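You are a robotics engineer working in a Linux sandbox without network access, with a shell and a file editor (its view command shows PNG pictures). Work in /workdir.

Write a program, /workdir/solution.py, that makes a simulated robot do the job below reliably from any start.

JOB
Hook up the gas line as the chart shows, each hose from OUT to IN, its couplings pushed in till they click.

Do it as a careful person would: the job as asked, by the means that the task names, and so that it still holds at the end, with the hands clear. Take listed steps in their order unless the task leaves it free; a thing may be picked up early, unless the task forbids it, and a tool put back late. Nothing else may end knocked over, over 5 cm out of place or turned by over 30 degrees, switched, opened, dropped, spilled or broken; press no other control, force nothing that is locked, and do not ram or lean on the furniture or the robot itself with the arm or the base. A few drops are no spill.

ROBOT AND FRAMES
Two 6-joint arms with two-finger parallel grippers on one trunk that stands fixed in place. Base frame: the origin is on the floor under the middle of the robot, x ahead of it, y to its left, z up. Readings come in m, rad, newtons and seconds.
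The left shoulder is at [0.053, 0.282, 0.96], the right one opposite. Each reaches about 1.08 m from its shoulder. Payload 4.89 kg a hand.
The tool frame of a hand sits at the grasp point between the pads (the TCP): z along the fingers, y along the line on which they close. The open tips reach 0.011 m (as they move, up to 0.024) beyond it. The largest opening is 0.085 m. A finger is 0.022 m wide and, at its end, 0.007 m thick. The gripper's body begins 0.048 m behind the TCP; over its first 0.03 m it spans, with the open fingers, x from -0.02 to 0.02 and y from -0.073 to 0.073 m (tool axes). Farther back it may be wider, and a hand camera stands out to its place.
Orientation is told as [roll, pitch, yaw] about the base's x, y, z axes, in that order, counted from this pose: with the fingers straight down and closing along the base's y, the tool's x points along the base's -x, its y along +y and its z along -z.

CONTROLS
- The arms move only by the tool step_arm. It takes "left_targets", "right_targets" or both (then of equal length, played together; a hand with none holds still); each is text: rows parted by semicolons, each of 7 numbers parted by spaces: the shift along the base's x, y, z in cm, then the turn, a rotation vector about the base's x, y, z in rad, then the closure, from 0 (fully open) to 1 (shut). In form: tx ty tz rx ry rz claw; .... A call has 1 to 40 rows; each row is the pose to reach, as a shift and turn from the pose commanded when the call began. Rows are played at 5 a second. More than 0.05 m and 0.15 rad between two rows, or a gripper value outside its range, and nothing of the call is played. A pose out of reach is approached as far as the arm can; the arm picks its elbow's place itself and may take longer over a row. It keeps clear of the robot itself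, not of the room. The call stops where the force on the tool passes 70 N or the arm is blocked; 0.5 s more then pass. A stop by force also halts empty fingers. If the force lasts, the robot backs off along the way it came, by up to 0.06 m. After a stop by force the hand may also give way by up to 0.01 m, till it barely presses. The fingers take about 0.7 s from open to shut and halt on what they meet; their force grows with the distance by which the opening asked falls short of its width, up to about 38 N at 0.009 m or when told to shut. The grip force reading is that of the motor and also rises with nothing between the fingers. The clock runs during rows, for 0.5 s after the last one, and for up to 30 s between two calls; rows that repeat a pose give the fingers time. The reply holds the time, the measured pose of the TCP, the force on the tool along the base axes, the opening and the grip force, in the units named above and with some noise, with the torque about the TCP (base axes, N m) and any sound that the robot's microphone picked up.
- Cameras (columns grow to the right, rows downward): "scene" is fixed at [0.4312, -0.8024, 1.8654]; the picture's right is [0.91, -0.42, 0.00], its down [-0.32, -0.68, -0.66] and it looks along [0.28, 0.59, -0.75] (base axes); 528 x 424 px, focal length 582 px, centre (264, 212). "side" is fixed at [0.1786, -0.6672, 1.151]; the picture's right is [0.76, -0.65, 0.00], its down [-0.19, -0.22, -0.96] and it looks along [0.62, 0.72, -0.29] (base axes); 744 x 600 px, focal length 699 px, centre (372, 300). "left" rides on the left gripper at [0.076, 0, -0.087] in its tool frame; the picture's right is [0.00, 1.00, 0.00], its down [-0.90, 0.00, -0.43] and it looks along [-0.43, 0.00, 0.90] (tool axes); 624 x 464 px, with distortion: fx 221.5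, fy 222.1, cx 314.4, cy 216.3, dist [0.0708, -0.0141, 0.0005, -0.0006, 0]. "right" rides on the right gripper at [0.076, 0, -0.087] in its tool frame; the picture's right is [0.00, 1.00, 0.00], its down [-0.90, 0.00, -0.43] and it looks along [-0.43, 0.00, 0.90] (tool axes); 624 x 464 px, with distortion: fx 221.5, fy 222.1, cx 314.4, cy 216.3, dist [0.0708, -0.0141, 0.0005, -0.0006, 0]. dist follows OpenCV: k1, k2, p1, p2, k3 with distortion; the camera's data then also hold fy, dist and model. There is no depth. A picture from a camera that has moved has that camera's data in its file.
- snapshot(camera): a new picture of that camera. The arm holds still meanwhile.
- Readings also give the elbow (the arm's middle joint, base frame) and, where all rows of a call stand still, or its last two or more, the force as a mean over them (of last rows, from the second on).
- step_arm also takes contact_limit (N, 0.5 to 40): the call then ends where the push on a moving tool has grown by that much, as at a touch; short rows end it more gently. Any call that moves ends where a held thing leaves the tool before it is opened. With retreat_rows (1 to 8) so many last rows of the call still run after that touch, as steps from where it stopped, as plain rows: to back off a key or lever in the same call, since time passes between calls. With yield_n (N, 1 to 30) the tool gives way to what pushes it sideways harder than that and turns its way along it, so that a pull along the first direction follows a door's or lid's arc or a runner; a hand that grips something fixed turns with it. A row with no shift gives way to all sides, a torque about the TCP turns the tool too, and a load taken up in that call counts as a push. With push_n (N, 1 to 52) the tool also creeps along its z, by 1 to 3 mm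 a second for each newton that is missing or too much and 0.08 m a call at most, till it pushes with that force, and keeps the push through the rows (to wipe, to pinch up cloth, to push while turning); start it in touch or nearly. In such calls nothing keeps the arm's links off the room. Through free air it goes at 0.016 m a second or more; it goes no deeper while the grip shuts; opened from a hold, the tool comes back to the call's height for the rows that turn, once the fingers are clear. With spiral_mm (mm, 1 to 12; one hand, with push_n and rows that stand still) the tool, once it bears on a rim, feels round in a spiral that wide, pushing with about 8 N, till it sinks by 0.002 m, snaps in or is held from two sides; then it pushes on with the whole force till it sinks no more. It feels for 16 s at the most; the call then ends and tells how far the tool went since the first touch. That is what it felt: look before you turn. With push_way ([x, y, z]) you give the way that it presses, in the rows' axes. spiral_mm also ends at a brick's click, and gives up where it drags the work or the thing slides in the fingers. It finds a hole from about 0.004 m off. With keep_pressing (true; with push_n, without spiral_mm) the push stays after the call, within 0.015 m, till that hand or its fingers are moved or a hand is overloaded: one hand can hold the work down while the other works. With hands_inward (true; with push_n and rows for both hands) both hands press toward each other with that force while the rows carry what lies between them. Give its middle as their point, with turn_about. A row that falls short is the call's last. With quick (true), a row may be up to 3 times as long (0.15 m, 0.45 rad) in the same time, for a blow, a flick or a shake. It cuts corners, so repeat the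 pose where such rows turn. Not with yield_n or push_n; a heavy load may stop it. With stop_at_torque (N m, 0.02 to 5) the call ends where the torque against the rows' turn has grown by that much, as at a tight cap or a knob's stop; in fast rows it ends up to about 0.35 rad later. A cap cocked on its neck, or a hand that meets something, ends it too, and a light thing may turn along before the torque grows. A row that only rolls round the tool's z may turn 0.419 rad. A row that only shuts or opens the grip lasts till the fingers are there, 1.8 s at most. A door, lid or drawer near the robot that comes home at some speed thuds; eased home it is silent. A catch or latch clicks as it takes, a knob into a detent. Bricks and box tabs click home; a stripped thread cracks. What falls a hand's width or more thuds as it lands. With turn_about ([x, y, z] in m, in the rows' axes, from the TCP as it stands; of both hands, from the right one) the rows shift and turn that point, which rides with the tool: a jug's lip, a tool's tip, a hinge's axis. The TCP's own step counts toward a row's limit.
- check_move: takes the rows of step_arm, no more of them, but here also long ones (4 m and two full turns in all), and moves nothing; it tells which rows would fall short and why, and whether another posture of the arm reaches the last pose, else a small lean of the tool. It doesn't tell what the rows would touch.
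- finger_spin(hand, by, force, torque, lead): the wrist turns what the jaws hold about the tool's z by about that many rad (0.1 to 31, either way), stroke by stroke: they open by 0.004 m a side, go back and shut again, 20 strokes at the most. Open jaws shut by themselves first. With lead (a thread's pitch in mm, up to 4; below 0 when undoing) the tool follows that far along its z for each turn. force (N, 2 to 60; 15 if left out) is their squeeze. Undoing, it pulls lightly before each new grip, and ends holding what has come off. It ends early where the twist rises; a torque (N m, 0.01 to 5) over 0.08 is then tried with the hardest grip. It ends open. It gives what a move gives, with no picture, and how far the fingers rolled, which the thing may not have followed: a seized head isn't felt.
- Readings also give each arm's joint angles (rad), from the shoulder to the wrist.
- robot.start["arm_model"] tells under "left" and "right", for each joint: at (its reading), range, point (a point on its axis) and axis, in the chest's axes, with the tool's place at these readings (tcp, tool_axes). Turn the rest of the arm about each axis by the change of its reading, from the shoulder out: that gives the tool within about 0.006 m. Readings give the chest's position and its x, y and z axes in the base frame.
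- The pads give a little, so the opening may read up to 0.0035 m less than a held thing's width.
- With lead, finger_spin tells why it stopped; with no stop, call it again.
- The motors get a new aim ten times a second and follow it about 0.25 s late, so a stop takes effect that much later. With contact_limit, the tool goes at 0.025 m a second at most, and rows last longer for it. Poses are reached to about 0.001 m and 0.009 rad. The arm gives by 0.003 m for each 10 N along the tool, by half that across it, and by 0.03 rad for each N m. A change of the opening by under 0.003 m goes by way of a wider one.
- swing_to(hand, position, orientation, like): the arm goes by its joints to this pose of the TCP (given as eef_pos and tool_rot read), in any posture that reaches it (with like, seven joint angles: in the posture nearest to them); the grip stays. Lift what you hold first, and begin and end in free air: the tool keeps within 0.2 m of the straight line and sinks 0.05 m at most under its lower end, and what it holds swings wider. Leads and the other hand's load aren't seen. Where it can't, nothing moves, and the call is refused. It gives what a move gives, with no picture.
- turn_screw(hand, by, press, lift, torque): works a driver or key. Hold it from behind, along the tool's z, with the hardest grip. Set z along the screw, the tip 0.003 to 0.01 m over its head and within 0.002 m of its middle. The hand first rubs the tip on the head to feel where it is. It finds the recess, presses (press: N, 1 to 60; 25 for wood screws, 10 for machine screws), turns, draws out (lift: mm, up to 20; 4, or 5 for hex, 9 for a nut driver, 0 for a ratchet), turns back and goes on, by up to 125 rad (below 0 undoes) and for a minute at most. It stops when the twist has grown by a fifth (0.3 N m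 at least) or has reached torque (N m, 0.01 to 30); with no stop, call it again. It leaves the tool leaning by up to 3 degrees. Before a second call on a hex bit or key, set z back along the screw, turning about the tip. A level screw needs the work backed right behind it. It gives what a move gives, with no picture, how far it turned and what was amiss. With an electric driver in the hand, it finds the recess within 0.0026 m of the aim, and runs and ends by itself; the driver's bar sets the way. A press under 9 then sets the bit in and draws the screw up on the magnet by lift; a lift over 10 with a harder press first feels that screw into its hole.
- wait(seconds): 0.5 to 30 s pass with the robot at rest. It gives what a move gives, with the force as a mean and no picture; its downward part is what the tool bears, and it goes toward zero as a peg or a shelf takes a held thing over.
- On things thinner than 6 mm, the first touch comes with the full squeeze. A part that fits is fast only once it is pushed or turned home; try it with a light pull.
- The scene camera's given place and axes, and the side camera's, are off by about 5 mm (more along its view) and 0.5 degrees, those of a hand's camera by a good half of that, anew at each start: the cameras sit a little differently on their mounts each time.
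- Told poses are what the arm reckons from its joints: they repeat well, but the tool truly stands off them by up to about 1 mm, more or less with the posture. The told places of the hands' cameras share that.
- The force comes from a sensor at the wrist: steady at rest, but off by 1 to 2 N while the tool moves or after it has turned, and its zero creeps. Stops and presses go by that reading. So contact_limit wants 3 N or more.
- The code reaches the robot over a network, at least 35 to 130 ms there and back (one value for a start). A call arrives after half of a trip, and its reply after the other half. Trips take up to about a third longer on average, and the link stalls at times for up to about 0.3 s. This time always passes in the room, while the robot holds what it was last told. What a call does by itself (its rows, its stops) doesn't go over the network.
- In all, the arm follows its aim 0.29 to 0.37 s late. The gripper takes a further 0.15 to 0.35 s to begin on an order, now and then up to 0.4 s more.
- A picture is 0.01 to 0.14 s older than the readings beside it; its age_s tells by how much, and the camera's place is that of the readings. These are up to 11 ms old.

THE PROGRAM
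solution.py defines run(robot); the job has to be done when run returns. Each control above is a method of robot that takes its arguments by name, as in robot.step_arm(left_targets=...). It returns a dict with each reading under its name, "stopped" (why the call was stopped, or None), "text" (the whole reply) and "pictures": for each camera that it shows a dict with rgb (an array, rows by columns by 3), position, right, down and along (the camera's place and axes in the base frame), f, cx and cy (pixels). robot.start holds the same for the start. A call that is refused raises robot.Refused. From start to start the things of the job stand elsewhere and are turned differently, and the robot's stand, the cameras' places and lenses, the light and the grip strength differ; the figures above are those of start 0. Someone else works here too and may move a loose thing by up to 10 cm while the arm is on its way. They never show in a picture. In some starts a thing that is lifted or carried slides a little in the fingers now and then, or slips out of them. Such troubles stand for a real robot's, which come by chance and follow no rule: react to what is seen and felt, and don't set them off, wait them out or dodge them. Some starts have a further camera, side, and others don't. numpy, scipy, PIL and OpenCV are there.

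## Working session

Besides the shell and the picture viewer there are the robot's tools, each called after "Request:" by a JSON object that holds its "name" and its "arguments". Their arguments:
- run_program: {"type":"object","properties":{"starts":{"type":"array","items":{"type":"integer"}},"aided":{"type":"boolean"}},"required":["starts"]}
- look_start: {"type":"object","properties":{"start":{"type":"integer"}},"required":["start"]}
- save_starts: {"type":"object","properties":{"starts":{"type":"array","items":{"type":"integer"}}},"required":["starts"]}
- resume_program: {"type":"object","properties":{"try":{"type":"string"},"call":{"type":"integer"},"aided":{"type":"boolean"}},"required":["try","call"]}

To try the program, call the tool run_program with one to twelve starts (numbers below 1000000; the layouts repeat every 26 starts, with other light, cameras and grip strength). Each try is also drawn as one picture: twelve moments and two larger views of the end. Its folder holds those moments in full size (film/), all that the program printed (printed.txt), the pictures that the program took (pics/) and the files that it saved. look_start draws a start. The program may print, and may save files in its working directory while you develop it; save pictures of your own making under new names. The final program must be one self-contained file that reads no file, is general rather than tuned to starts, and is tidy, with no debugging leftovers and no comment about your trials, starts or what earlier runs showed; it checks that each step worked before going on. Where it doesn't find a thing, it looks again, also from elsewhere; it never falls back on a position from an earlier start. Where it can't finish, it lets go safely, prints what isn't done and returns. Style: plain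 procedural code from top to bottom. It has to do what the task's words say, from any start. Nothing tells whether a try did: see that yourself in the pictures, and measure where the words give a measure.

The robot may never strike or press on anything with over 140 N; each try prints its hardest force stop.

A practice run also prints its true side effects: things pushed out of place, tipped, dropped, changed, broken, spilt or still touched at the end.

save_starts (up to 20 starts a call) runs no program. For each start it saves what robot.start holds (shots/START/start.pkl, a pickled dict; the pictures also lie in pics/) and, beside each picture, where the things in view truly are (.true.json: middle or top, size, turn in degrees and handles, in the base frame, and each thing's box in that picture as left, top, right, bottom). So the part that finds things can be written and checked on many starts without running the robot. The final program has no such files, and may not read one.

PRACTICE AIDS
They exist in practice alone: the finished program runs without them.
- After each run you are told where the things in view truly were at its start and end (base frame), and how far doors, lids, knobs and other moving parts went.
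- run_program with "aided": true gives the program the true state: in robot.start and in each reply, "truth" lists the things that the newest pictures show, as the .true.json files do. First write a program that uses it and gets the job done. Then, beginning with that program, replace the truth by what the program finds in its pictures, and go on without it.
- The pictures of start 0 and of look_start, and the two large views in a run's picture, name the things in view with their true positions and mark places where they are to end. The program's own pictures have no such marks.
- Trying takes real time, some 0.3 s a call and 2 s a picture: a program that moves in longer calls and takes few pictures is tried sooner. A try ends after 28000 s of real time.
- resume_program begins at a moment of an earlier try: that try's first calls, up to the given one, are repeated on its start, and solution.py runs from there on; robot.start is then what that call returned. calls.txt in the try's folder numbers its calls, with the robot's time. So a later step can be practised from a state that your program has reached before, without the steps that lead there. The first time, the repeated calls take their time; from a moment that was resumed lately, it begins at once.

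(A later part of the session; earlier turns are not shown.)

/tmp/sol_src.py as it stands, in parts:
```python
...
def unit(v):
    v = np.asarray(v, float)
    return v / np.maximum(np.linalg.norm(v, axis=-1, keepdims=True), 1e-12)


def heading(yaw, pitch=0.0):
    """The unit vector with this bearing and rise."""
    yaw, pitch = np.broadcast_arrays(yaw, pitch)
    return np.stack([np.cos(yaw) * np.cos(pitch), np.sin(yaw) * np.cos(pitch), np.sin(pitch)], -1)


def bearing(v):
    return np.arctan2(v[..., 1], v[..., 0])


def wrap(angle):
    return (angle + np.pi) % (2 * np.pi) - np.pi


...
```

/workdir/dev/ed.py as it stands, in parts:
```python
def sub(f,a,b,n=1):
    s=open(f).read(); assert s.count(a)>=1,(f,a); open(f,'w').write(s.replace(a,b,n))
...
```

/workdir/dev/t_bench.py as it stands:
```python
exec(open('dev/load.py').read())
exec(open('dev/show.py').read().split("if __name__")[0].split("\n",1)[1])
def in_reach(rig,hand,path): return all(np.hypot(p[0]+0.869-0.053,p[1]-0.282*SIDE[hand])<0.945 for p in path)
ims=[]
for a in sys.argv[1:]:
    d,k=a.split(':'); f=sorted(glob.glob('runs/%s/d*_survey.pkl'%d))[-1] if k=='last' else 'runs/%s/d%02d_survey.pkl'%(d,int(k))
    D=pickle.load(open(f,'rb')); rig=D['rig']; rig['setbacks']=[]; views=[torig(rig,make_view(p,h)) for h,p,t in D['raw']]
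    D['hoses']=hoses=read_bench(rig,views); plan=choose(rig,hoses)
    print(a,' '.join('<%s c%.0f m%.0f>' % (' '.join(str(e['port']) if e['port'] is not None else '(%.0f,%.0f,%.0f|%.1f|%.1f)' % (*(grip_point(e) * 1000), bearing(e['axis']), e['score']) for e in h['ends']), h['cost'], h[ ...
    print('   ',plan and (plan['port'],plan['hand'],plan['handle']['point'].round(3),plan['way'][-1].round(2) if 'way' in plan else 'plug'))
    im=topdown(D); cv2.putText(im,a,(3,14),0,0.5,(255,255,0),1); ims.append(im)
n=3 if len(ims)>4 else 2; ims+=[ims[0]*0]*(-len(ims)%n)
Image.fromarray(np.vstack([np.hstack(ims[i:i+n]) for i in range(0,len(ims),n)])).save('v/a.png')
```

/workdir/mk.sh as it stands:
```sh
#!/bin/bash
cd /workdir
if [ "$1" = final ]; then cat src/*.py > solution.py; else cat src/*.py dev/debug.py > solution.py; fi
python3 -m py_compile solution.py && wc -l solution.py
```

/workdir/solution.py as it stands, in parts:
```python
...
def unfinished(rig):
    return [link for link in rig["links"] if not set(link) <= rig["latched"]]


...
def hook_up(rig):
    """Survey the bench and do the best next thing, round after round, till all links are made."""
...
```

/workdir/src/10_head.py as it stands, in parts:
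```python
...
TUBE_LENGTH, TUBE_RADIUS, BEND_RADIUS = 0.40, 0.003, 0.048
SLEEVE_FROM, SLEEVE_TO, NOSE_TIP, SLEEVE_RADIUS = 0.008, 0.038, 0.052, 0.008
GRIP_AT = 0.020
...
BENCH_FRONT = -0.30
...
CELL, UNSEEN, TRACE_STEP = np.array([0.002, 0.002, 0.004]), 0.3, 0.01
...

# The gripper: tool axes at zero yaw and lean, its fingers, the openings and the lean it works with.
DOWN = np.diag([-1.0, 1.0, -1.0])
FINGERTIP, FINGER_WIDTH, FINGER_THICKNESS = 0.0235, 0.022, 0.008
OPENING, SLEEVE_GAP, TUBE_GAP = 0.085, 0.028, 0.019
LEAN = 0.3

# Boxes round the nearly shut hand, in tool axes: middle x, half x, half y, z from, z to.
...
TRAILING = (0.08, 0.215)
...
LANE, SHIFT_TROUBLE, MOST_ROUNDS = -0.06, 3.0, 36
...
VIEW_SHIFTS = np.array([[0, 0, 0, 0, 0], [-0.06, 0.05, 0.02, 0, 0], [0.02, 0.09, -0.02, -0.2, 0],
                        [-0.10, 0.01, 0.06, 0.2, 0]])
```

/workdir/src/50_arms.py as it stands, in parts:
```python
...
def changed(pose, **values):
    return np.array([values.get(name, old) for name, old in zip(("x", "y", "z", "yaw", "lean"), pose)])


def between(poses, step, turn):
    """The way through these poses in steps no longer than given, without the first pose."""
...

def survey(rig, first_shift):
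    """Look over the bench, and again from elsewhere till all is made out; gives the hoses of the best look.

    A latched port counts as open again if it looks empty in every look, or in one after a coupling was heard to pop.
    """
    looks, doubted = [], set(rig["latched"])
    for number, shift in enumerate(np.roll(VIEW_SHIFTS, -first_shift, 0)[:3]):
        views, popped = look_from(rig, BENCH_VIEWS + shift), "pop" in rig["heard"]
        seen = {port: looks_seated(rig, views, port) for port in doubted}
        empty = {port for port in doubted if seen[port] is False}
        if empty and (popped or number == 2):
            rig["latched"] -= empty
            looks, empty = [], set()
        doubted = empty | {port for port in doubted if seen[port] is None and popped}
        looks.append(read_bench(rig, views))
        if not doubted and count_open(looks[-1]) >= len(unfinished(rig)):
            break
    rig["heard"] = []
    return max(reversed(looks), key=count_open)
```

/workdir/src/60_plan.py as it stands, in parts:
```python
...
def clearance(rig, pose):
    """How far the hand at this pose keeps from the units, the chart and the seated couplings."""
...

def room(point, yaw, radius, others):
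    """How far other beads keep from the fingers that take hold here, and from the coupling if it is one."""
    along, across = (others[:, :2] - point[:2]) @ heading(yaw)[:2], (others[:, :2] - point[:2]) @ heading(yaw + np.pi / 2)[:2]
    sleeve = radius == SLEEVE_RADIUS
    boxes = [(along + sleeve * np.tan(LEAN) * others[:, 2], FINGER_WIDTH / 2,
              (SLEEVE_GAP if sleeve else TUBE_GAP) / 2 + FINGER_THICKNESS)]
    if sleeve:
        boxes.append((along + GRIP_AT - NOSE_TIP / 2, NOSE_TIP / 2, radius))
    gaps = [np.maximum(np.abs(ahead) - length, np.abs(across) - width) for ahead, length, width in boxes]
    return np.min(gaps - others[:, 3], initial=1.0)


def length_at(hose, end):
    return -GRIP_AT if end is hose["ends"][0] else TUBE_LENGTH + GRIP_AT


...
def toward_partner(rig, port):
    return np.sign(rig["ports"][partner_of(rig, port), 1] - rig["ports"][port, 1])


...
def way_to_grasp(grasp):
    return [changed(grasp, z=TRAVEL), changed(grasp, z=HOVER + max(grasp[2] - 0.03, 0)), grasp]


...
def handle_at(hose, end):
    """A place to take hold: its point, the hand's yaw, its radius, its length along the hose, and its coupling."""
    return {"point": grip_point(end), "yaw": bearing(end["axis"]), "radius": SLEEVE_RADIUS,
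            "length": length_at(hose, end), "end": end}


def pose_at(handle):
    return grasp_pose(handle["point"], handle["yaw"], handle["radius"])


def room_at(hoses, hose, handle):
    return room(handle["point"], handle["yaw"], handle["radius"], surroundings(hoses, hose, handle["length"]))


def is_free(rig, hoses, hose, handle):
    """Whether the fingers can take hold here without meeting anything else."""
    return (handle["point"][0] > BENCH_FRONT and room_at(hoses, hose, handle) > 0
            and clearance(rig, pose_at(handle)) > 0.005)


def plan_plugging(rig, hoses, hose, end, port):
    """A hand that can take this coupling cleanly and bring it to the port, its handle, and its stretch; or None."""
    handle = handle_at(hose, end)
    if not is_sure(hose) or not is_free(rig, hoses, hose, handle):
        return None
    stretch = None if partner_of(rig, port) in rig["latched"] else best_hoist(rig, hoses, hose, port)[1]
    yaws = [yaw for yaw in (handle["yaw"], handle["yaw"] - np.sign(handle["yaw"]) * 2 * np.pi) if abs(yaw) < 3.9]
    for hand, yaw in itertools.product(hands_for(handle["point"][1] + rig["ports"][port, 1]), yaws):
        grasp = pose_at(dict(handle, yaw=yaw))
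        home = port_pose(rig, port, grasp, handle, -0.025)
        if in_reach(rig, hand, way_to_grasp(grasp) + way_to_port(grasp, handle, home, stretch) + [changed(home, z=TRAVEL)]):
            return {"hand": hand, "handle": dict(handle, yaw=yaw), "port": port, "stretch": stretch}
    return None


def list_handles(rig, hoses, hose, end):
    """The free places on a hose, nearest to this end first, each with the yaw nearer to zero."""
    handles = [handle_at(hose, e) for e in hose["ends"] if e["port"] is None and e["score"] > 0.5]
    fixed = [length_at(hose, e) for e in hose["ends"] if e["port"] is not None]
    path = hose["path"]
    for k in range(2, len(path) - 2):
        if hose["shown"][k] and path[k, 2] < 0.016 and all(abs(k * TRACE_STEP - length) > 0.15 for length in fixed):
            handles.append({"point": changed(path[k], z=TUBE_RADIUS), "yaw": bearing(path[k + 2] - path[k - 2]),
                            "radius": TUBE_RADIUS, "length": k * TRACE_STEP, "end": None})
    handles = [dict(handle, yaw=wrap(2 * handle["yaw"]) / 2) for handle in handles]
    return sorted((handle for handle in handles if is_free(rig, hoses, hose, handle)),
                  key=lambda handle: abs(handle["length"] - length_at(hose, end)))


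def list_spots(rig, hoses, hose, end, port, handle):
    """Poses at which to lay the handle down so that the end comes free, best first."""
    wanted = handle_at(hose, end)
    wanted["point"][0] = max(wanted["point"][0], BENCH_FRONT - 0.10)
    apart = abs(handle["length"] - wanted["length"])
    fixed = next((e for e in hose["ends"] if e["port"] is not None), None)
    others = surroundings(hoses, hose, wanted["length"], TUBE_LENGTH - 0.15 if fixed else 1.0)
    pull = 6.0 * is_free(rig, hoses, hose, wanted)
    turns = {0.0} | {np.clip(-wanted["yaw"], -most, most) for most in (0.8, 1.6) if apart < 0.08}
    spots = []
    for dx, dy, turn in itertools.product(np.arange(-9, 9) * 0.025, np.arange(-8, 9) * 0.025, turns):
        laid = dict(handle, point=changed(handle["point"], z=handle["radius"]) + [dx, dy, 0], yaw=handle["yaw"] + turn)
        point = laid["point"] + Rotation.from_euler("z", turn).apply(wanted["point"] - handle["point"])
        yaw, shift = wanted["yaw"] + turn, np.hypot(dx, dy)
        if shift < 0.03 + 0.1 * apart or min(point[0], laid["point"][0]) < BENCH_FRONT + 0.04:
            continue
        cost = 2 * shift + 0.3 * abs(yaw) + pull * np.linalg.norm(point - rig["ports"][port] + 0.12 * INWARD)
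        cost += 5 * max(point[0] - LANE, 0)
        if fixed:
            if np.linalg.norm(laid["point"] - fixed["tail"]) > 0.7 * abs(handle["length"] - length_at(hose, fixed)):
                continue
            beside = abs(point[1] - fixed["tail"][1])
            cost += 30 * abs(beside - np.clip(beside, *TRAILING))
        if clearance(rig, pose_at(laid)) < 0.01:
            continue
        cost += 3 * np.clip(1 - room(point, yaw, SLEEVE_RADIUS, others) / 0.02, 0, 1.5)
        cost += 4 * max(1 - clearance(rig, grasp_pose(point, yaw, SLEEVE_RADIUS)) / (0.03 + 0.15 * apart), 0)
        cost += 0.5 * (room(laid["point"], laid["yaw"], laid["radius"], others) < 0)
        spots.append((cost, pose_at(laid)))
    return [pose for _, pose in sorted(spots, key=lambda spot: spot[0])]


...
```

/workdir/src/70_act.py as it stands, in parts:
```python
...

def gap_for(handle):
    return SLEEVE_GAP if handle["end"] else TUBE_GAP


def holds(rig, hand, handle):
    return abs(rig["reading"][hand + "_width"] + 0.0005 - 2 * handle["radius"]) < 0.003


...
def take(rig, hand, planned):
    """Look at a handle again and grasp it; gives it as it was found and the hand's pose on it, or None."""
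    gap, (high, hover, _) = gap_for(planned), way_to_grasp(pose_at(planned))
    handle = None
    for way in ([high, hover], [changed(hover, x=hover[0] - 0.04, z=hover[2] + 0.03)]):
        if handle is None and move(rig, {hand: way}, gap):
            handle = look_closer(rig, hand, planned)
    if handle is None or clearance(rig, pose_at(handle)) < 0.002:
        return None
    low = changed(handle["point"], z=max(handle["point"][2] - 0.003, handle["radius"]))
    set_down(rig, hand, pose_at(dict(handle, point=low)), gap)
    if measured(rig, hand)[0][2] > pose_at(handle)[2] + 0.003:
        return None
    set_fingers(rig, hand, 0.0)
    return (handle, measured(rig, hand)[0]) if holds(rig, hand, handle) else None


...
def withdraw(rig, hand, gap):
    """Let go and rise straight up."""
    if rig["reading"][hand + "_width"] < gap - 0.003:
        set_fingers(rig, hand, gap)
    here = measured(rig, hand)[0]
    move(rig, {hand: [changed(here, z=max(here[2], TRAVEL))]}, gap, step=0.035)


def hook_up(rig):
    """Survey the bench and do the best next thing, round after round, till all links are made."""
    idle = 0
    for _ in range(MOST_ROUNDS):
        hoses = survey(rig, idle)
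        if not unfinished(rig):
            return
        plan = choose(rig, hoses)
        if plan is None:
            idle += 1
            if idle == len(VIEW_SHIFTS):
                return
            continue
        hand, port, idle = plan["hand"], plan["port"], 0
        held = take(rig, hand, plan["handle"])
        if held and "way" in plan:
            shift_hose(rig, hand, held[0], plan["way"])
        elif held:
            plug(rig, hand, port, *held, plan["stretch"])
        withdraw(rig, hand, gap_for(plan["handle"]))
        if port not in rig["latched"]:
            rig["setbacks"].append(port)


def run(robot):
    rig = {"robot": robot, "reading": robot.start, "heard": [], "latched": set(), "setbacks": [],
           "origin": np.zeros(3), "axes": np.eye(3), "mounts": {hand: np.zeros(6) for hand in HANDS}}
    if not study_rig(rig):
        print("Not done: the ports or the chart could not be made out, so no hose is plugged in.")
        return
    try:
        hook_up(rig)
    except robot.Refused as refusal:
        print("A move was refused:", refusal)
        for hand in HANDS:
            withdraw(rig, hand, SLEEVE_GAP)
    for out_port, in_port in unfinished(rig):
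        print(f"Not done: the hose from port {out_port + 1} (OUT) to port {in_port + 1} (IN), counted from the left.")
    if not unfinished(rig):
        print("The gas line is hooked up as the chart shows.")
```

```bash
cd /workdir && cp -r src old/src_014 && cat > /tmp/e.py <<'E'
exec(open('dev/ed.py').read())
f='src/60_plan.py'
between(f,'def room(point','def length_at','''def room(point, yaw, radius, others):
    """How far other beads keep from the fingers that take hold here, and from the coupling if it is one."""
    others = others[others[:, 2] + others[:, 3] > point[2] - radius - DEEPER[radius]]
    along, across = [(others[:, :2] - point[:2]) @ heading(way)[:2] for way in (yaw, yaw + np.pi / 2)]
    sleeve = radius == SLEEVE_RADIUS
    boxes = [(along + sleeve * np.tan(LEAN) * (others[:, 2] - point[2] + radius), FINGER_WIDTH / 2,
              GAPS[radius] / 2 + FINGER_THICKNESS)]
    if sleeve:
        boxes.append((along + GRIP_AT - NOSE_TIP / 2, NOSE_TIP / 2, radius))
    gaps = [np.maximum(np.abs(ahead) - length, np.abs(across) - width) for ahead, length, width in boxes]
    return np.min(gaps - others[:, 3], initial=1.0)


''')
between(f,'def is_free','def plan_plugging','''def is_free(rig, hoses, hose, handle):
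    """Whether the fingers can take hold here; each round without a plan lets them come closer to other hoses."""
    return (handle["point"][0] > BENCH_FRONT and room_at(hoses, hose, handle) > -0.004 * rig["idle"]
            and clearance(rig, pose_at(handle)) > 0.005)


''')
between(f,'def list_handles','def list_spots','''def list_handles(rig, hoses, hose, end):
    """The free places on a hose, low ones near this end first, each with the yaw nearer to zero."""
    handles = [handle_at(hose, e) for e in hose["ends"] if e["port"] is None and e["score"] > 0.5]
    fixed = [length_at(hose, e) for e in hose["ends"] if e["port"] is not None]
    path = hose["path"]
    for k in range(2, len(path) - 2):
        way = unit(path[k + 2] - path[k - 2])
        if hose["shown"][k] and abs(way[2]) < 0.35 and all(abs(k * TRACE_STEP - length) > 0.15 for length in fixed):
            handles.append({"point": changed(path[k], z=TUBE_RADIUS) if path[k, 2] < 0.012 else path[k],
                            "yaw": bearing(way), "radius": TUBE_RADIUS, "length": k * TRACE_STEP, "end": None})
    handles = [dict(handle, yaw=wrap(2 * handle["yaw"]) / 2) for handle in handles]
    return sorted((handle for handle in handles if is_free(rig, hoses, hose, handle)),
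                  key=lambda handle: abs(handle["length"] - length_at(hose, end)) + 2 * handle["point"][2])


''')
sub(f,'''        point = laid["point"] + Rotation.from_euler("z", turn).apply(wanted["point"] - handle["point"])
''','''        point = laid["point"] + Rotation.from_euler("z", turn).apply(wanted["point"] - handle["point"])
        point[2] = SLEEVE_RADIUS
''')
sub(f,'''            beside = abs(point[1] - fixed["tail"][1])
            cost += 30 * abs(beside - np.clip(beside, *TRAILING))
''','''            beside = (point[1] - fixed["tail"][1]) * toward_partner(rig, fixed["port"])
            cost += 30 * abs(abs(beside) - np.clip(abs(beside), *TRAILING)) + 3 * (beside < 0)
''')
f='src/10_head.py'
sub(f,'''OPENING, SLEEVE_GAP, TUBE_GAP = 0.085, 0.028, 0.019
LEAN = 0.3
''','''OPENING, LEAN = 0.085, 0.3

# For a sleeve and for a tube: how far the fingers open round it, and how much deeper they reach where it is raised.
GAPS, DEEPER = {SLEEVE_RADIUS: 0.028, TUBE_RADIUS: 0.019}, {SLEEVE_RADIUS: 0.003, TUBE_RADIUS: 0.008}
''')
sub(f,"its fingers, the openings and the lean","its fingers, its widest opening and the lean")
f='src/70_act.py'
between(f,'def gap_for','def holds','')
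sub(f,'gap, (high, hover, _) = gap_for(planned), way_to_grasp(pose_at(planned))','gap, (high, hover, _) = GAPS[planned["radius"]], way_to_grasp(pose_at(planned))')
sub(f,'max(handle["point"][2] - 0.003, handle["radius"])','max(handle["point"][2] - DEEPER[handle["radius"]], handle["radius"])')
sub(f,'withdraw(rig, hand, gap_for(plan["handle"]))','withdraw(rig, hand, GAPS[plan["handle"]["radius"]])')
sub(f,'withdraw(rig, hand, SLEEVE_GAP)','withdraw(rig, hand, GAPS[SLEEVE_RADIUS])')
sub(f,'''    idle = 0
    for _ in range(MOST_ROUNDS):
        hoses = survey(rig, idle)
''','''    for _ in range(MOST_ROUNDS):
        hoses = survey(rig)
''')
sub(f,'''        if plan is None:
            idle += 1
            if idle == len(VIEW_SHIFTS):
                return
            continue
        hand, port, idle = plan["hand"], plan["port"], 0
''','''        rig["idle"] = 0 if plan else rig["idle"] + 1
        if rig["idle"] > len(VIEW_SHIFTS):
            return
        if plan is None:
            continue
        hand, port = plan["hand"], plan["port"]
''')
sub(f,'"setbacks": [],\n','"setbacks": [], "idle": 0,\n')
f='src/50_arms.py'
sub(f,'def survey(rig, first_shift):','def survey(rig):')
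sub(f,'np.roll(VIEW_SHIFTS, -first_shift, 0)','np.roll(VIEW_SHIFTS, -rig["idle"], 0)')
sub('dev/t_bench.py',"rig['setbacks']=[];","rig['setbacks']=[]; rig['idle']=0;")
E
python3 /tmp/e.py; grep -n "SLEEVE_GAP\|TUBE_GAP\|gap_for" src/*.py dev/debug.py; python3 dev/t_bench.py 014_start5:14 014_start5:18 014_start5:34 014_start5:38 014_start5:39 014_start5:40
```

```text
014_start5:14 <2 6 c18 m37> <4 (-93,121,8|0.4|0.9) c12 m43> <(61,-320,9|0.1|0.9) (73,-415,8|0.1|1.0) c9 m46> <(-68,236,9|1.2|0.8) (-112,276,8|1.0|0.8) c11 m44>
    (1, 'left', array([-0.193,  0.077,  0.003]), array([-0.22,  0.03,  0.02,  0.63,  0.  ]))
014_start5:18 <6 2 c20 m35> <4 (-67,24,11|0.3|0.8) c12 m4> <(73,-415,9|0.1|1.0) (60,-319,8|0.2|1.0) c7 m48> <(-162,69,8|1.8|0.9) (-190,74,8|1.3|1.0) c9 m4>
    (5, 'right', array([-0.027, -0.33 ,  0.003]), array([-0.15, -0.33,  0.02,  0.07,  0.  ]))
014_start5:34 <4 1 c16 m39> <6 2 c45 m10> <5 7 c19 m36> <(-163,92,10|1.8|0.7) (-194,76,8|1.5|0.6) c16 m39>
    (3, 'left', array([-0.153,  0.053,  0.015]), array([-0.13,  0.08,  0.02, -2.85,  0.  ]))
014_start5:38 <4 1 c22 m33> <2 6 c20 m35> <3 (-163,115,17|0.1|0.8) c18 m37> <7 5 c16 m39>
    (0, 'left', array([-0.207,  0.109,  0.036]), array([-0.26,  0.16,  0.02,  0.4 ,  0.  ]))
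014_start5:39 <1 4 c18 m37> <2 6 c21 m34> <(-164,114,18|0.1|0.7) 3 c18 m37> <7 5 c17 m38>
    (0, 'left', array([-0.199,  0.109,  0.035]), array([-0.25,  0.16,  0.02,  0.27,  0.  ]))
014_start5:40 <1 4 c25 m30> <2 6 c22 m33> <(-164,115,20|0.1|0.8) 3 c18 m37> <5 7 c13 m42>
    (0, 'left', array([-0.214,  0.101,  0.047]), array([-0.21,  0.18,  0.02,  0.61,  0.  ]))
```

```bash
cd /workdir && cat > dev/mkresume.py <<'E'
# mkresume.py run:survey-id -> solution.py that goes on from that survey's state; prints the call to resume from
import sys,pickle,base64,os,re
d,k=sys.argv[1].split(':'); D=pickle.load(open('runs/%s/d%02d_survey.pkl'%(d,int(k)),'rb'))
os.system('./mk.sh')
rig=D['rig']; rig.setdefault('idle',0); rig['idle']=0
open('solution.py','a').write('''
def run(robot):
    import base64
    rig = pickle.loads(base64.b64decode(%r))
    rig.update(robot=robot, reading=robot.wait(seconds=0.5), heard=[])
    hook_up(rig)
    print('unfinished', unfinished(rig))
'''%base64.b64encode(pickle.dumps(rig)))
print(D['time'])
for l in open('runs/%s/calls.txt'%d):
    m=re.findall(r'(\d+\.\d+)',l)
    if m and abs(float(m[0])-D['time'])<1.5: print(l[:100].rstrip())
E
head -5 runs/014_start5/calls.txt | cut -c1-150; python3 dev/mkresume.py 014_start5:38
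```

```text
1 2.5 s step_arm
2 2.6 s snapshot
3 2.8 s snapshot
4 5.7 s step_arm
5 5.8 s snapshot
1271 solution.py
586.4
312 586.4 s step_arm
313 586.5 s snapshot
314 586.6 s snapshot
```

Request:
{"name": "resume_program", "arguments": {"try": "014_start5", "call": 314}}

```text
start 5: the program ran to its end; ended at 661 s after 43 calls; force stops 0; side effects: none; picture: runs/015_start5/film.png
truly, at the start (base frame, m): amber hose middle [0.738, 0.302, 0.731]; hose coupling middle [0.818, 0.395, 0.733], turned -64.0 degrees; hose coupling middle [0.864, 0.312, 0.733], turned -65.0 degrees; amber hose middle [0.685, 0.208, 0.731]; hose coupling middle [0.784, 0.133, 0.733], turned -150.0 degrees; hose coupling middle [0.702, 0.083, 0.733], turned -151.0 degrees; amber hose middle [0.828, -0.396, 0.729]; hose coupling middle [0.936, -0.333, 0.733], turned -83.0 degrees; hose coupling middle [0.949, -0.428, 0.733], turned -83.0 degrees; amber hose middle [0.685, -0.12, 0.729]; hose coupling middle [0.633, -0.006, 0.733], turned 2.0 degrees; hose coupling middle [0.729, -0.003, 0.733], turned 2.0 degrees
truly, at the end (base frame, m): amber hose middle [0.751, 0.127, 0.755]; hose coupling middle [0.857, 0.024, 0.767], turned 90.0 degrees; hose coupling middle [0.857, 0.23, 0.767], turned 90.0 degrees; amber hose middle [0.747, 0.06, 0.747]; hose coupling middle [0.857, 0.139, 0.767], turned -90.0 degrees; hose coupling middle [0.857, -0.024, 0.767], turned -90.0 degrees; amber hose middle [0.745, -0.185, 0.748]; hose coupling middle [0.857, -0.115, 0.767], turned -90.0 degrees; hose coupling middle [0.857, -0.254, 0.767], turned -90.0 degrees; amber hose middle [0.771, -0.058, 0.75]; hose coupling middle [0.857, 0.091, 0.767], turned -89.0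 degrees; hose coupling middle [0.857, -0.206, 0.767], turned -91.0 degrees; notebook middle [1.13, 0.47, 0.731], turned -86.0 degrees
unfinished []
```

```bash
cd /workdir && cut -c1-250 runs/015_start5/log.txt; ./mk.sh
```

```text
595 d1 survey [1, 2, 3, 4, 5, 6, 7] <3 (-163,115,18|0.1|0.7) c20 m35>
595   plan (0, 'left', [-0.205, 0.102, 0.043], 0.53, 0.003, 'SHIFT [-0.255, 0.152, 0.024, 0.453, 0.0]') [(0, -8.0)]
602   d2 close ([-2.1, 3.6, 0.0], 42.5, None)
622      [] [-0.04, 0.16, 0.28, -0.005, -0.15] [1.3, -0.7, 1.2] 0.0851 ['heard: thud']
626 d3 survey [1, 2, 3, 4, 5, 6, 7] <6 2 c45 m10> <3 (-181,211,8|1.2|1.0) c12 m43>
626   plan (0, 'left', [-0.181, 0.211, 0.008], 1.2, 0.008, 'plug None') [(0, -7.3)]
631   d4 close ([-0.8, 0.8, -0.1], 8.0, (0.0, 1.0))
650      ['push_n', 'push_way', 'spiral_mm'] [-0.024, 0.244, 0.062, 0.002, 0.232] [-2.9, 0.5, 0.0] 0.0157 ['the left tool went since the first touch: [0.0076, -0.0003, 0.0018]', 'heard: snap', 'stopped in row 2 (left hand): sank']
650    push_home True [-0.024, 0.244, 0.062, 0.002, 0.232] [-2.9, 0.5, 0.0] 0.0157
661 d5 survey [0, 1, 2, 3, 4, 5, 6, 7] <4 1 c45 m10> <2 6 c45 m10>
1271 solution.py
```

Request:
{"name": "run_program", "arguments": {"starts": [112,114,115,116,117,119,121,123,124,127,106,125]}}

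```text
start 112: the program ran to its end; ended at 369 s after 181 calls; force stops 0; side effects: none; picture: runs/016_start112/film.png
truly, at the start (base frame, m): amber hose middle [0.859, 0.372, 0.729]; hose coupling middle [0.94, 0.464, 0.733], turned -61.0 degrees; hose coupling middle [0.987, 0.38, 0.733], turned -61.0 degrees; amber hose middle [0.735, 0.254, 0.729]; hose coupling middle [0.791, 0.142, 0.733], turned -176.0 degrees; hose coupling middle [0.695, 0.136, 0.733], turned -176.0 degrees; amber hose middle [0.9, -0.363, 0.729]; hose coupling middle [1.009, -0.301, 0.733], turned -83.0 degrees; hose coupling middle [1.021, -0.396, 0.733], turned -83.0 degrees; amber hose middle [0.744, -0.06, 0.729]; hose coupling middle [0.664, 0.036, 0.733], turned 17.0 degrees; hose coupling middle [0.756, 0.064, 0.733], turned 17.0 degrees
truly, at the end (base frame, m): amber hose middle [0.751, 0.181, 0.752]; hose coupling middle [0.857, 0.28, 0.768], turned -90.0 degrees; hose coupling middle [0.857, 0.074, 0.767], turned -90.0 degrees; amber hose middle [0.747, 0.107, 0.747]; hose coupling middle [0.857, 0.189, 0.767], turned -90.0 degrees; hose coupling middle [0.857, 0.026, 0.767], turned -90.0 degrees; amber hose middle [0.745, -0.133, 0.748]; hose coupling middle [0.857, -0.065, 0.767], turned -90.0 degrees; hose coupling middle [0.857, -0.204, 0.768], turned -90.0 degrees; amber hose middle [0.772, -0.007, 0.751]; hose coupling middle [0.857, 0.141, 0.767], turned -89.0 degrees; hose coupling middle [0.857, -0.156, 0.767], turned -91.0 degrees; notebook middle [1.13, 0.52, 0.731], turned -86.0 degrees
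The gas line is hooked up as the chart shows.

start 114: the program ran to its end; ended at 355 s after 168 calls; force stops 0; side effects: none; picture: runs/016_start114/film.png
truly, at the start (base frame, m): amber hose middle [0.846, 0.508, 0.729]; hose coupling middle [0.97, 0.496, 0.733], turned -118.0 degrees; hose coupling middle [0.925, 0.412, 0.733], turned -118.0 degrees; amber hose middle [0.765, 0.195, 0.729]; hose coupling middle [0.769, 0.07, 0.733], turned 159.0 degrees; hose coupling middle [0.679, 0.104, 0.733], turned 159.0 degrees; amber hose middle [0.861, -0.428, 0.729]; hose coupling middle [0.941, -0.332, 0.733], turned -62.0 degrees; hose coupling middle [0.986, -0.417, 0.733], turned -62.0 degrees; amber hose middle [0.746, -0.181, 0.729]; hose coupling middle [0.673, -0.079, 0.733], turned 13.0 degrees; hose coupling middle [0.767, -0.058, 0.733], turned 13.0 degrees
truly, at the end (base frame, m): amber hose middle [0.751, 0.177, 0.751]; hose coupling middle [0.857, 0.28, 0.768], turned -90.0 degrees; hose coupling middle [0.857, 0.074, 0.767], turned -90.0 degrees; amber hose middle [0.747, 0.108, 0.746]; hose coupling middle [0.857, 0.189, 0.767], turned -90.0 degrees; hose coupling middle [0.857, 0.026, 0.767], turned -90.0 degrees; amber hose middle [0.745, -0.132, 0.75]; hose coupling middle [0.857, -0.065, 0.768], turned -90.0 degrees; hose coupling middle [0.857, -0.204, 0.768], turned -90.0 degrees; amber hose middle [0.771, -0.007, 0.757]; hose coupling middle [0.857, 0.141, 0.767], turned -89.0 degrees; hose coupling middle [0.857, -0.156, 0.767], turned -91.0 degrees; notebook middle [1.13, 0.52, 0.731], turned -86.0 degrees
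The gas line is hooked up as the chart shows.

start 115: the program ran to its end; ended at 374 s after 185 calls; force stops 0; side effects: none; picture: runs/016_start115/film.png
truly, at the start (base frame, m): amber hose middle [0.677, 0.405, 0.729]; hose coupling middle [0.784, 0.47, 0.733], turned -81.0 degrees; hose coupling middle [0.798, 0.375, 0.733], turned -81.0 degrees; amber hose middle [0.695, 0.22, 0.729]; hose coupling middle [0.756, 0.111, 0.733], turned -173.0 degrees; hose coupling middle [0.661, 0.099, 0.733], turned -173.0 degrees; amber hose middle [0.921, -0.416, 0.729]; hose coupling middle [0.972, -0.302, 0.733], turned -47.0 degrees; hose coupling middle [1.038, -0.372, 0.733], turned -47.0 degrees; amber hose middle [0.786, -0.139, 0.729]; hose coupling middle [0.686, -0.064, 0.733], turned 30.0 degrees; hose coupling middle [0.769, -0.015, 0.733], turned 30.0 degrees
truly, at the end (base frame, m): amber hose middle [0.751, 0.177, 0.751]; hose coupling middle [0.857, 0.28, 0.767], turned -89.0 degrees; hose coupling middle [0.857, 0.074, 0.767], turned -90.0 degrees; amber hose middle [0.747, 0.107, 0.747]; hose coupling middle [0.857, 0.189, 0.767], turned -90.0 degrees; hose coupling middle [0.857, 0.026, 0.767], turned -90.0 degrees; amber hose middle [0.745, -0.132, 0.75]; hose coupling middle [0.857, -0.065, 0.767], turned -90.0 degrees; hose coupling middle [0.857, -0.204, 0.767], turned -90.0 degrees; amber hose middle [0.77, -0.007, 0.757]; hose coupling middle [0.857, 0.14, 0.767], turned -89.0 degrees; hose coupling middle [0.857, -0.156, 0.767], turned -91.0 degrees; notebook middle [1.13, 0.52, 0.731], turned -86.0 degrees
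The gas line is hooked up as the chart shows.

start 116: the program ran to its end; ended at 400 s after 204 calls; force stops 0; side effects: none; picture: runs/016_start116/film.png
truly, at the start (base frame, m): amber hose middle [0.902, 0.388, 0.729]; hose coupling middle [0.978, 0.479, 0.733], turned -56.0 degrees; hose coupling middle [1.032, 0.399, 0.733], turned -56.0 degrees; amber hose middle [0.692, 0.211, 0.729]; hose coupling middle [0.775, 0.117, 0.733], turned -161.0 degrees; hose coupling middle [0.685, 0.086, 0.733], turned -161.0 degrees; amber hose middle [0.71, -0.286, 0.729]; hose coupling middle [0.833, -0.268, 0.733], turned -104.0 degrees; hose coupling middle [0.81, -0.361, 0.733], turned -104.0 degrees; amber hose middle [0.811, -0.13, 0.729]; hose coupling middle [0.727, -0.039, 0.733], turned 21.0 degrees; hose coupling middle [0.817, -0.004, 0.733], turned 21.0 degrees
truly, at the end (base frame, m): amber hose middle [0.751, 0.183, 0.753]; hose coupling middle [0.857, 0.28, 0.768], turned -90.0 degrees; hose coupling middle [0.857, 0.074, 0.768], turned -90.0 degrees; amber hose middle [0.747, 0.107, 0.747]; hose coupling middle [0.857, 0.189, 0.767], turned -90.0 degrees; hose coupling middle [0.857, 0.026, 0.767], turned -90.0 degrees; amber hose middle [0.745, -0.133, 0.748]; hose coupling middle [0.857, -0.065, 0.767], turned -90.0 degrees; hose coupling middle [0.857, -0.204, 0.768], turned -90.0 degrees; amber hose middle [0.771, -0.007, 0.754]; hose coupling middle [0.857, 0.141, 0.767], turned -89.0 degrees; hose coupling middle [0.857, -0.156, 0.767], turned -91.0 degrees; notebook middle [1.13, 0.52, 0.731], turned -86.0 degrees
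The gas line is hooked up as the chart shows.

start 117: the program ran to its end; ended at 348 s after 160 calls; force stops 0; side effects: none; picture: runs/016_start117/film.png
truly, at the start (base frame, m): amber hose middle [0.723, 0.495, 0.729]; hose coupling middle [0.847, 0.51, 0.733], turned -106.0 degrees; hose coupling middle [0.821, 0.417, 0.733], turned -106.0 degrees; amber hose middle [0.731, 0.261, 0.729]; hose coupling middle [0.761, 0.14, 0.733], turned 171.0 degrees; hose coupling middle [0.666, 0.155, 0.733], turned 171.0 degrees; amber hose middle [0.76, -0.346, 0.729]; hose coupling middle [0.882, -0.317, 0.733], turned -99.0 degrees; hose coupling middle [0.866, -0.412, 0.733], turned -99.0 degrees; amber hose middle [0.731, -0.161, 0.729]; hose coupling middle [0.66, -0.058, 0.733], turned 12.0 degrees; hose coupling middle [0.754, -0.038, 0.733], turned 12.0 degrees
truly, at the end (base frame, m): amber hose middle [0.751, 0.176, 0.753]; hose coupling middle [0.857, 0.28, 0.767], turned -90.0 degrees; hose coupling middle [0.857, 0.074, 0.768], turned -90.0 degrees; amber hose middle [0.747, 0.107, 0.746]; hose coupling middle [0.857, 0.189, 0.767], turned -90.0 degrees; hose coupling middle [0.857, 0.026, 0.767], turned -90.0 degrees; amber hose middle [0.745, -0.133, 0.748]; hose coupling middle [0.857, -0.065, 0.767], turned -90.0 degrees; hose coupling middle [0.857, -0.204, 0.768], turned -90.0 degrees; amber hose middle [0.771, -0.007, 0.754]; hose coupling middle [0.857, 0.141, 0.767], turned -89.0 degrees; hose coupling middle [0.857, -0.156, 0.767], turned -91.0 degrees; notebook middle [1.13, 0.52, 0.731], turned -86.0 degrees
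The gas line is hooked up as the chart shows.

start 119: the program ran to its end; ended at 374 s after 180 calls; force stops 0; side effects: none; picture: runs/016_start119/film.png
truly, at the start (base frame, m): amber hose middle [0.811, 0.417, 0.729]; hose coupling middle [0.905, 0.499, 0.733], turned -71.0 degrees; hose coupling middle [0.936, 0.408, 0.733], turned -71.0 degrees; amber hose middle [0.813, 0.196, 0.729]; hose coupling middle [0.813, 0.069, 0.733], turned 155.0 degrees; hose coupling middle [0.726, 0.109, 0.733], turned 155.0 degrees; amber hose middle [0.917, -0.388, 0.729]; hose coupling middle [1.005, -0.3, 0.733], turned -68.0 degrees; hose coupling middle [1.042, -0.389, 0.733], turned -68.0 degrees; amber hose middle [0.725, -0.127, 0.729]; hose coupling middle [0.689, -0.007, 0.733], turned -6.0 degrees; hose coupling middle [0.784, -0.016, 0.733], turned -6.0 degrees
truly, at the end (base frame, m): amber hose middle [0.751, 0.175, 0.753]; hose coupling middle [0.857, 0.28, 0.767], turned -90.0 degrees; amber hose middle [0.747, 0.104, 0.747]; hose coupling middle [0.857, 0.189, 0.767], turned -90.0 degrees; hose coupling middle [0.857, 0.026, 0.767], turned -90.0 degrees; amber hose middle [0.745, -0.132, 0.748]; hose coupling middle [0.857, -0.065, 0.767], turned -90.0 degrees; hose coupling middle [0.857, -0.204, 0.767], turned -90.0 degrees; amber hose middle [0.771, -0.007, 0.754]; hose coupling middle [0.857, 0.141, 0.767], turned -89.0 degrees; hose coupling middle [0.857, -0.156, 0.767], turned -91.0 degrees; notebook middle [1.13, 0.52, 0.731], turned -86.0 degrees
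The gas line is hooked up as the chart shows.

start 121: the program ran to its end; ended at 2845 s after 961 calls; force stops 0; side effects: gas hose0 is still touched; picture: runs/016_start121/film.png
truly, at the start (base frame, m): amber hose middle [0.694, 0.393, 0.729]; hose coupling middle [0.814, 0.426, 0.733], turned -97.0 degrees; hose coupling middle [0.802, 0.331, 0.733], turned -97.0 degrees; amber hose middle [0.705, 0.213, 0.729]; hose coupling middle [0.772, 0.107, 0.733], turned -171.0 degrees; hose coupling middle [0.677, 0.092, 0.733], turned -171.0 degrees; amber hose middle [0.913, -0.329, 0.729]; hose coupling middle [1.011, -0.252, 0.733], turned -75.0 degrees; hose coupling middle [1.036, -0.345, 0.733], turned -75.0 degrees; amber hose middle [0.792, -0.194, 0.729]; hose coupling middle [0.734, -0.083, 0.733], turned 5.0 degrees; hose coupling middle [0.83, -0.074, 0.733], turned 5.0 degrees
truly, at the end (base frame, m): amber hose middle [0.694, 0.124, 0.856]; hose coupling middle [0.654, 0.221, 0.899], turned -176.0 degrees; hose coupling middle [0.857, 0.074, 0.767], turned -90.0 degrees; amber hose middle [0.747, 0.107, 0.746]; hose coupling middle [0.857, 0.189, 0.767], turned -90.0 degrees; hose coupling middle [0.857, 0.026, 0.767], turned -90.0 degrees; amber hose middle [0.744, -0.134, 0.755]; hose coupling middle [0.857, -0.065, 0.768], turned -90.0 degrees; hose coupling middle [0.857, -0.204, 0.767], turned -90.0 degrees; amber hose middle [0.772, -0.006, 0.77]; hose coupling middle [0.857, 0.141, 0.767], turned -89.0 degrees; hose coupling middle [0.857, -0.156, 0.767], turned -91.0 degrees
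Not done: the hose from port 1 (OUT) to port 4 (IN), counted from the left.

start 123: the program ran to its end; ended at 447 s after 215 calls; force stops 0; side effects: none; picture: runs/016_start123/film.png
truly, at the start (base frame, m): amber hose middle [0.749, 0.5, 0.729]; hose coupling middle [0.873, 0.516, 0.733], turned -105.0 degrees; hose coupling middle [0.848, 0.423, 0.733], turned -105.0 degrees; amber hose middle [0.783, 0.269, 0.729]; hose coupling middle [0.782, 0.144, 0.733], turned 157.0 degrees; hose coupling middle [0.694, 0.181, 0.733], turned 157.0 degrees; amber hose middle [0.684, -0.281, 0.729]; hose coupling middle [0.809, -0.287, 0.733], turned -115.0 degrees; hose coupling middle [0.768, -0.373, 0.733], turned -115.0 degrees; amber hose middle [0.715, -0.028, 0.729]; hose coupling middle [0.7, 0.096, 0.733], turned -16.0 degrees; hose coupling middle [0.792, 0.07, 0.733], turned -16.0 degrees
truly, at the end (base frame, m): amber hose middle [0.751, 0.177, 0.752]; hose coupling middle [0.857, 0.28, 0.768], turned -90.0 degrees; hose coupling middle [0.857, 0.074, 0.767], turned -90.0 degrees; amber hose middle [0.747, 0.109, 0.747]; hose coupling middle [0.857, 0.189, 0.767], turned -90.0 degrees; hose coupling middle [0.857, 0.026, 0.767], turned -91.0 degrees; amber hose middle [0.745, -0.133, 0.747]; hose coupling middle [0.857, -0.065, 0.767], turned -90.0 degrees; hose coupling middle [0.857, -0.204, 0.767], turned -90.0 degrees; amber hose middle [0.772, -0.008, 0.75]; hose coupling middle [0.857, 0.14, 0.767], turned -88.0 degrees; hose coupling middle [0.857, -0.156, 0.767], turned -91.0 degrees; notebook middle [1.13, 0.52, 0.731], turned -86.0 degrees
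The gas line is hooked up as the chart shows.

start 124: the program ran to its end; ended at 370 s after 191 calls; force stops 0; side effects: none; picture: runs/016_start124/film.png
truly, at the start (base frame, m): amber hose middle [0.804, 0.539, 0.729]; hose coupling middle [0.926, 0.514, 0.733], turned -124.0 degrees; hose coupling middle [0.873, 0.434, 0.733], turned -124.0 degrees; amber hose middle [0.677, 0.236, 0.729]; hose coupling middle [0.766, 0.147, 0.733], turned -158.0 degrees; hose coupling middle [0.677, 0.111, 0.733], turned -158.0 degrees; amber hose middle [0.888, -0.331, 0.729]; hose coupling middle [1.008, -0.297, 0.733], turned -97.0 degrees; hose coupling middle [0.996, -0.393, 0.733], turned -97.0 degrees; amber hose middle [0.785, -0.132, 0.729]; hose coupling middle [0.694, -0.046, 0.733], turned 24.0 degrees; hose coupling middle [0.782, -0.007, 0.733], turned 24.0 degrees
truly, at the end (base frame, m): amber hose middle [0.751, 0.177, 0.751]; hose coupling middle [0.857, 0.28, 0.767], turned -90.0 degrees; hose coupling middle [0.857, 0.074, 0.767], turned -90.0 degrees; amber hose middle [0.747, 0.108, 0.747]; hose coupling middle [0.857, 0.189, 0.767], turned -90.0 degrees; hose coupling middle [0.857, 0.026, 0.767], turned -90.0 degrees; amber hose middle [0.745, -0.135, 0.748]; hose coupling middle [0.857, -0.065, 0.768], turned -90.0 degrees; hose coupling middle [0.857, -0.204, 0.767], turned -90.0 degrees; amber hose middle [0.771, -0.007, 0.756]; hose coupling middle [0.857, 0.141, 0.767], turned -90.0 degrees; hose coupling middle [0.857, -0.156, 0.767], turned -91.0 degrees; notebook middle [1.13, 0.52, 0.731], turned -86.0 degrees
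The gas line is hooked up as the chart shows.

start 127: the program ran to its end; ended at 332 s after 158 calls; force stops 0; side effects: none; picture: runs/016_start127/film.png
truly, at the start (base frame, m): amber hose middle [0.674, 0.355, 0.729]; hose coupling middle [0.794, 0.39, 0.733], turned -96.0 degrees; hose coupling middle [0.783, 0.294, 0.733], turned -96.0 degrees; amber hose middle [0.749, 0.165, 0.729]; hose coupling middle [0.803, 0.052, 0.733], turned -177.0 degrees; hose coupling middle [0.707, 0.047, 0.733], turned -177.0 degrees; amber hose middle [0.69, -0.361, 0.729]; hose coupling middle [0.795, -0.293, 0.733], turned -80.0 degrees; hose coupling middle [0.812, -0.387, 0.733], turned -80.0 degrees; amber hose middle [0.781, -0.23, 0.729]; hose coupling middle [0.727, -0.154, 0.733], turned 33.0 degrees; hose coupling middle [0.807, -0.101, 0.733], turned 33.0 degrees
truly, at the end (base frame, m): amber hose middle [0.751, 0.127, 0.753]; hose coupling middle [0.857, 0.23, 0.768], turned -90.0 degrees; hose coupling middle [0.857, 0.024, 0.767], turned -90.0 degrees; amber hose middle [0.747, 0.057, 0.746]; hose coupling middle [0.857, 0.139, 0.767], turned -90.0 degrees; hose coupling middle [0.857, -0.024, 0.767], turned -90.0 degrees; amber hose middle [0.745, -0.182, 0.748]; hose coupling middle [0.857, -0.115, 0.767], turned -90.0 degrees; hose coupling middle [0.857, -0.254, 0.767], turned -90.0 degrees; amber hose middle [0.774, -0.051, 0.754]; hose coupling middle [0.857, 0.09, 0.767], turned -88.0 degrees; hose coupling middle [0.857, -0.206, 0.767], turned -91.0 degrees; notebook middle [1.13, 0.47, 0.731], turned -86.0 degrees
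The gas line is hooked up as the chart shows.

start 106: the program ran to its end; ended at 359 s after 160 calls; force stops 0; side effects: none; picture: runs/016_start106/film.png
truly, at the start (base frame, m): amber hose middle [0.832, 0.448, 0.729]; hose coupling middle [0.956, 0.433, 0.733], turned -120.0 degrees; hose coupling middle [0.909, 0.349, 0.733], turned -120.0 degrees; amber hose middle [0.809, 0.137, 0.729]; hose coupling middle [0.81, 0.012, 0.733], turned 158.0 degrees; hose coupling middle [0.721, 0.048, 0.733], turned 158.0 degrees; amber hose middle [0.87, -0.359, 0.729]; hose coupling middle [0.986, -0.312, 0.733], turned -90.0 degrees; hose coupling middle [0.985, -0.408, 0.733], turned -90.0 degrees; amber hose middle [0.71, -0.159, 0.729]; hose coupling middle [0.639, -0.055, 0.733], turned 12.0 degrees; hose coupling middle [0.733, -0.036, 0.733], turned 12.0 degrees
truly, at the end (base frame, m): amber hose middle [0.751, 0.125, 0.752]; hose coupling middle [0.857, 0.23, 0.767], turned -90.0 degrees; hose coupling middle [0.857, 0.024, 0.767], turned -90.0 degrees; amber hose middle [0.748, 0.058, 0.746]; hose coupling middle [0.857, 0.139, 0.767], turned -90.0 degrees; hose coupling middle [0.857, -0.024, 0.767], turned -90.0 degrees; amber hose middle [0.745, -0.185, 0.748]; hose coupling middle [0.857, -0.115, 0.767], turned -90.0 degrees; hose coupling middle [0.857, -0.254, 0.767], turned -90.0 degrees; amber hose middle [0.771, -0.057, 0.754]; hose coupling middle [0.857, 0.091, 0.767], turned -90.0 degrees; hose coupling middle [0.857, -0.206, 0.767], turned -91.0 degrees; notebook middle [1.13, 0.47, 0.731], turned -86.0 degrees
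The gas line is hooked up as the chart shows.

start 125: the program ran to its end; ended at 388 s after 189 calls; force stops 0; side effects: none; picture: runs/016_start125/film.png
truly, at the start (base frame, m): amber hose middle [0.674, 0.291, 0.729]; hose coupling middle [0.74, 0.398, 0.733], turned -54.0 degrees; hose coupling middle [0.796, 0.32, 0.733], turned -54.0 degrees; amber hose middle [0.753, 0.252, 0.735]; hose coupling middle [0.806, 0.134, 0.733], turned 175.0 degrees; hose coupling middle [0.711, 0.142, 0.733], turned 175.0 degrees; amber hose middle [0.863, -0.408, 0.729]; hose coupling middle [0.973, -0.349, 0.733], turned -85.0 degrees; hose coupling middle [0.982, -0.445, 0.733], turned -85.0 degrees; amber hose middle [0.636, -0.063, 0.729]; hose coupling middle [0.647, 0.062, 0.733], turned -28.0 degrees; hose coupling middle [0.732, 0.017, 0.733], turned -28.0 degrees
truly, at the end (base frame, m): amber hose middle [0.751, 0.126, 0.751]; hose coupling middle [0.857, 0.23, 0.768], turned -90.0 degrees; hose coupling middle [0.857, 0.024, 0.767], turned -90.0 degrees; amber hose middle [0.748, 0.047, 0.747]; hose coupling middle [0.857, 0.139, 0.767], turned -90.0 degrees; hose coupling middle [0.857, -0.024, 0.767], turned -90.0 degrees; amber hose middle [0.745, -0.184, 0.748]; hose coupling middle [0.857, -0.115, 0.767], turned -90.0 degrees; hose coupling middle [0.857, -0.254, 0.767], turned -90.0 degrees; amber hose middle [0.771, -0.057, 0.751]; hose coupling middle [0.857, 0.091, 0.767], turned -89.0 degrees; hose coupling middle [0.857, -0.206, 0.767], turned -91.0 degrees; notebook middle [1.13, 0.47, 0.731], turned -86.0 degrees
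The gas line is hooked up as the chart shows.
```

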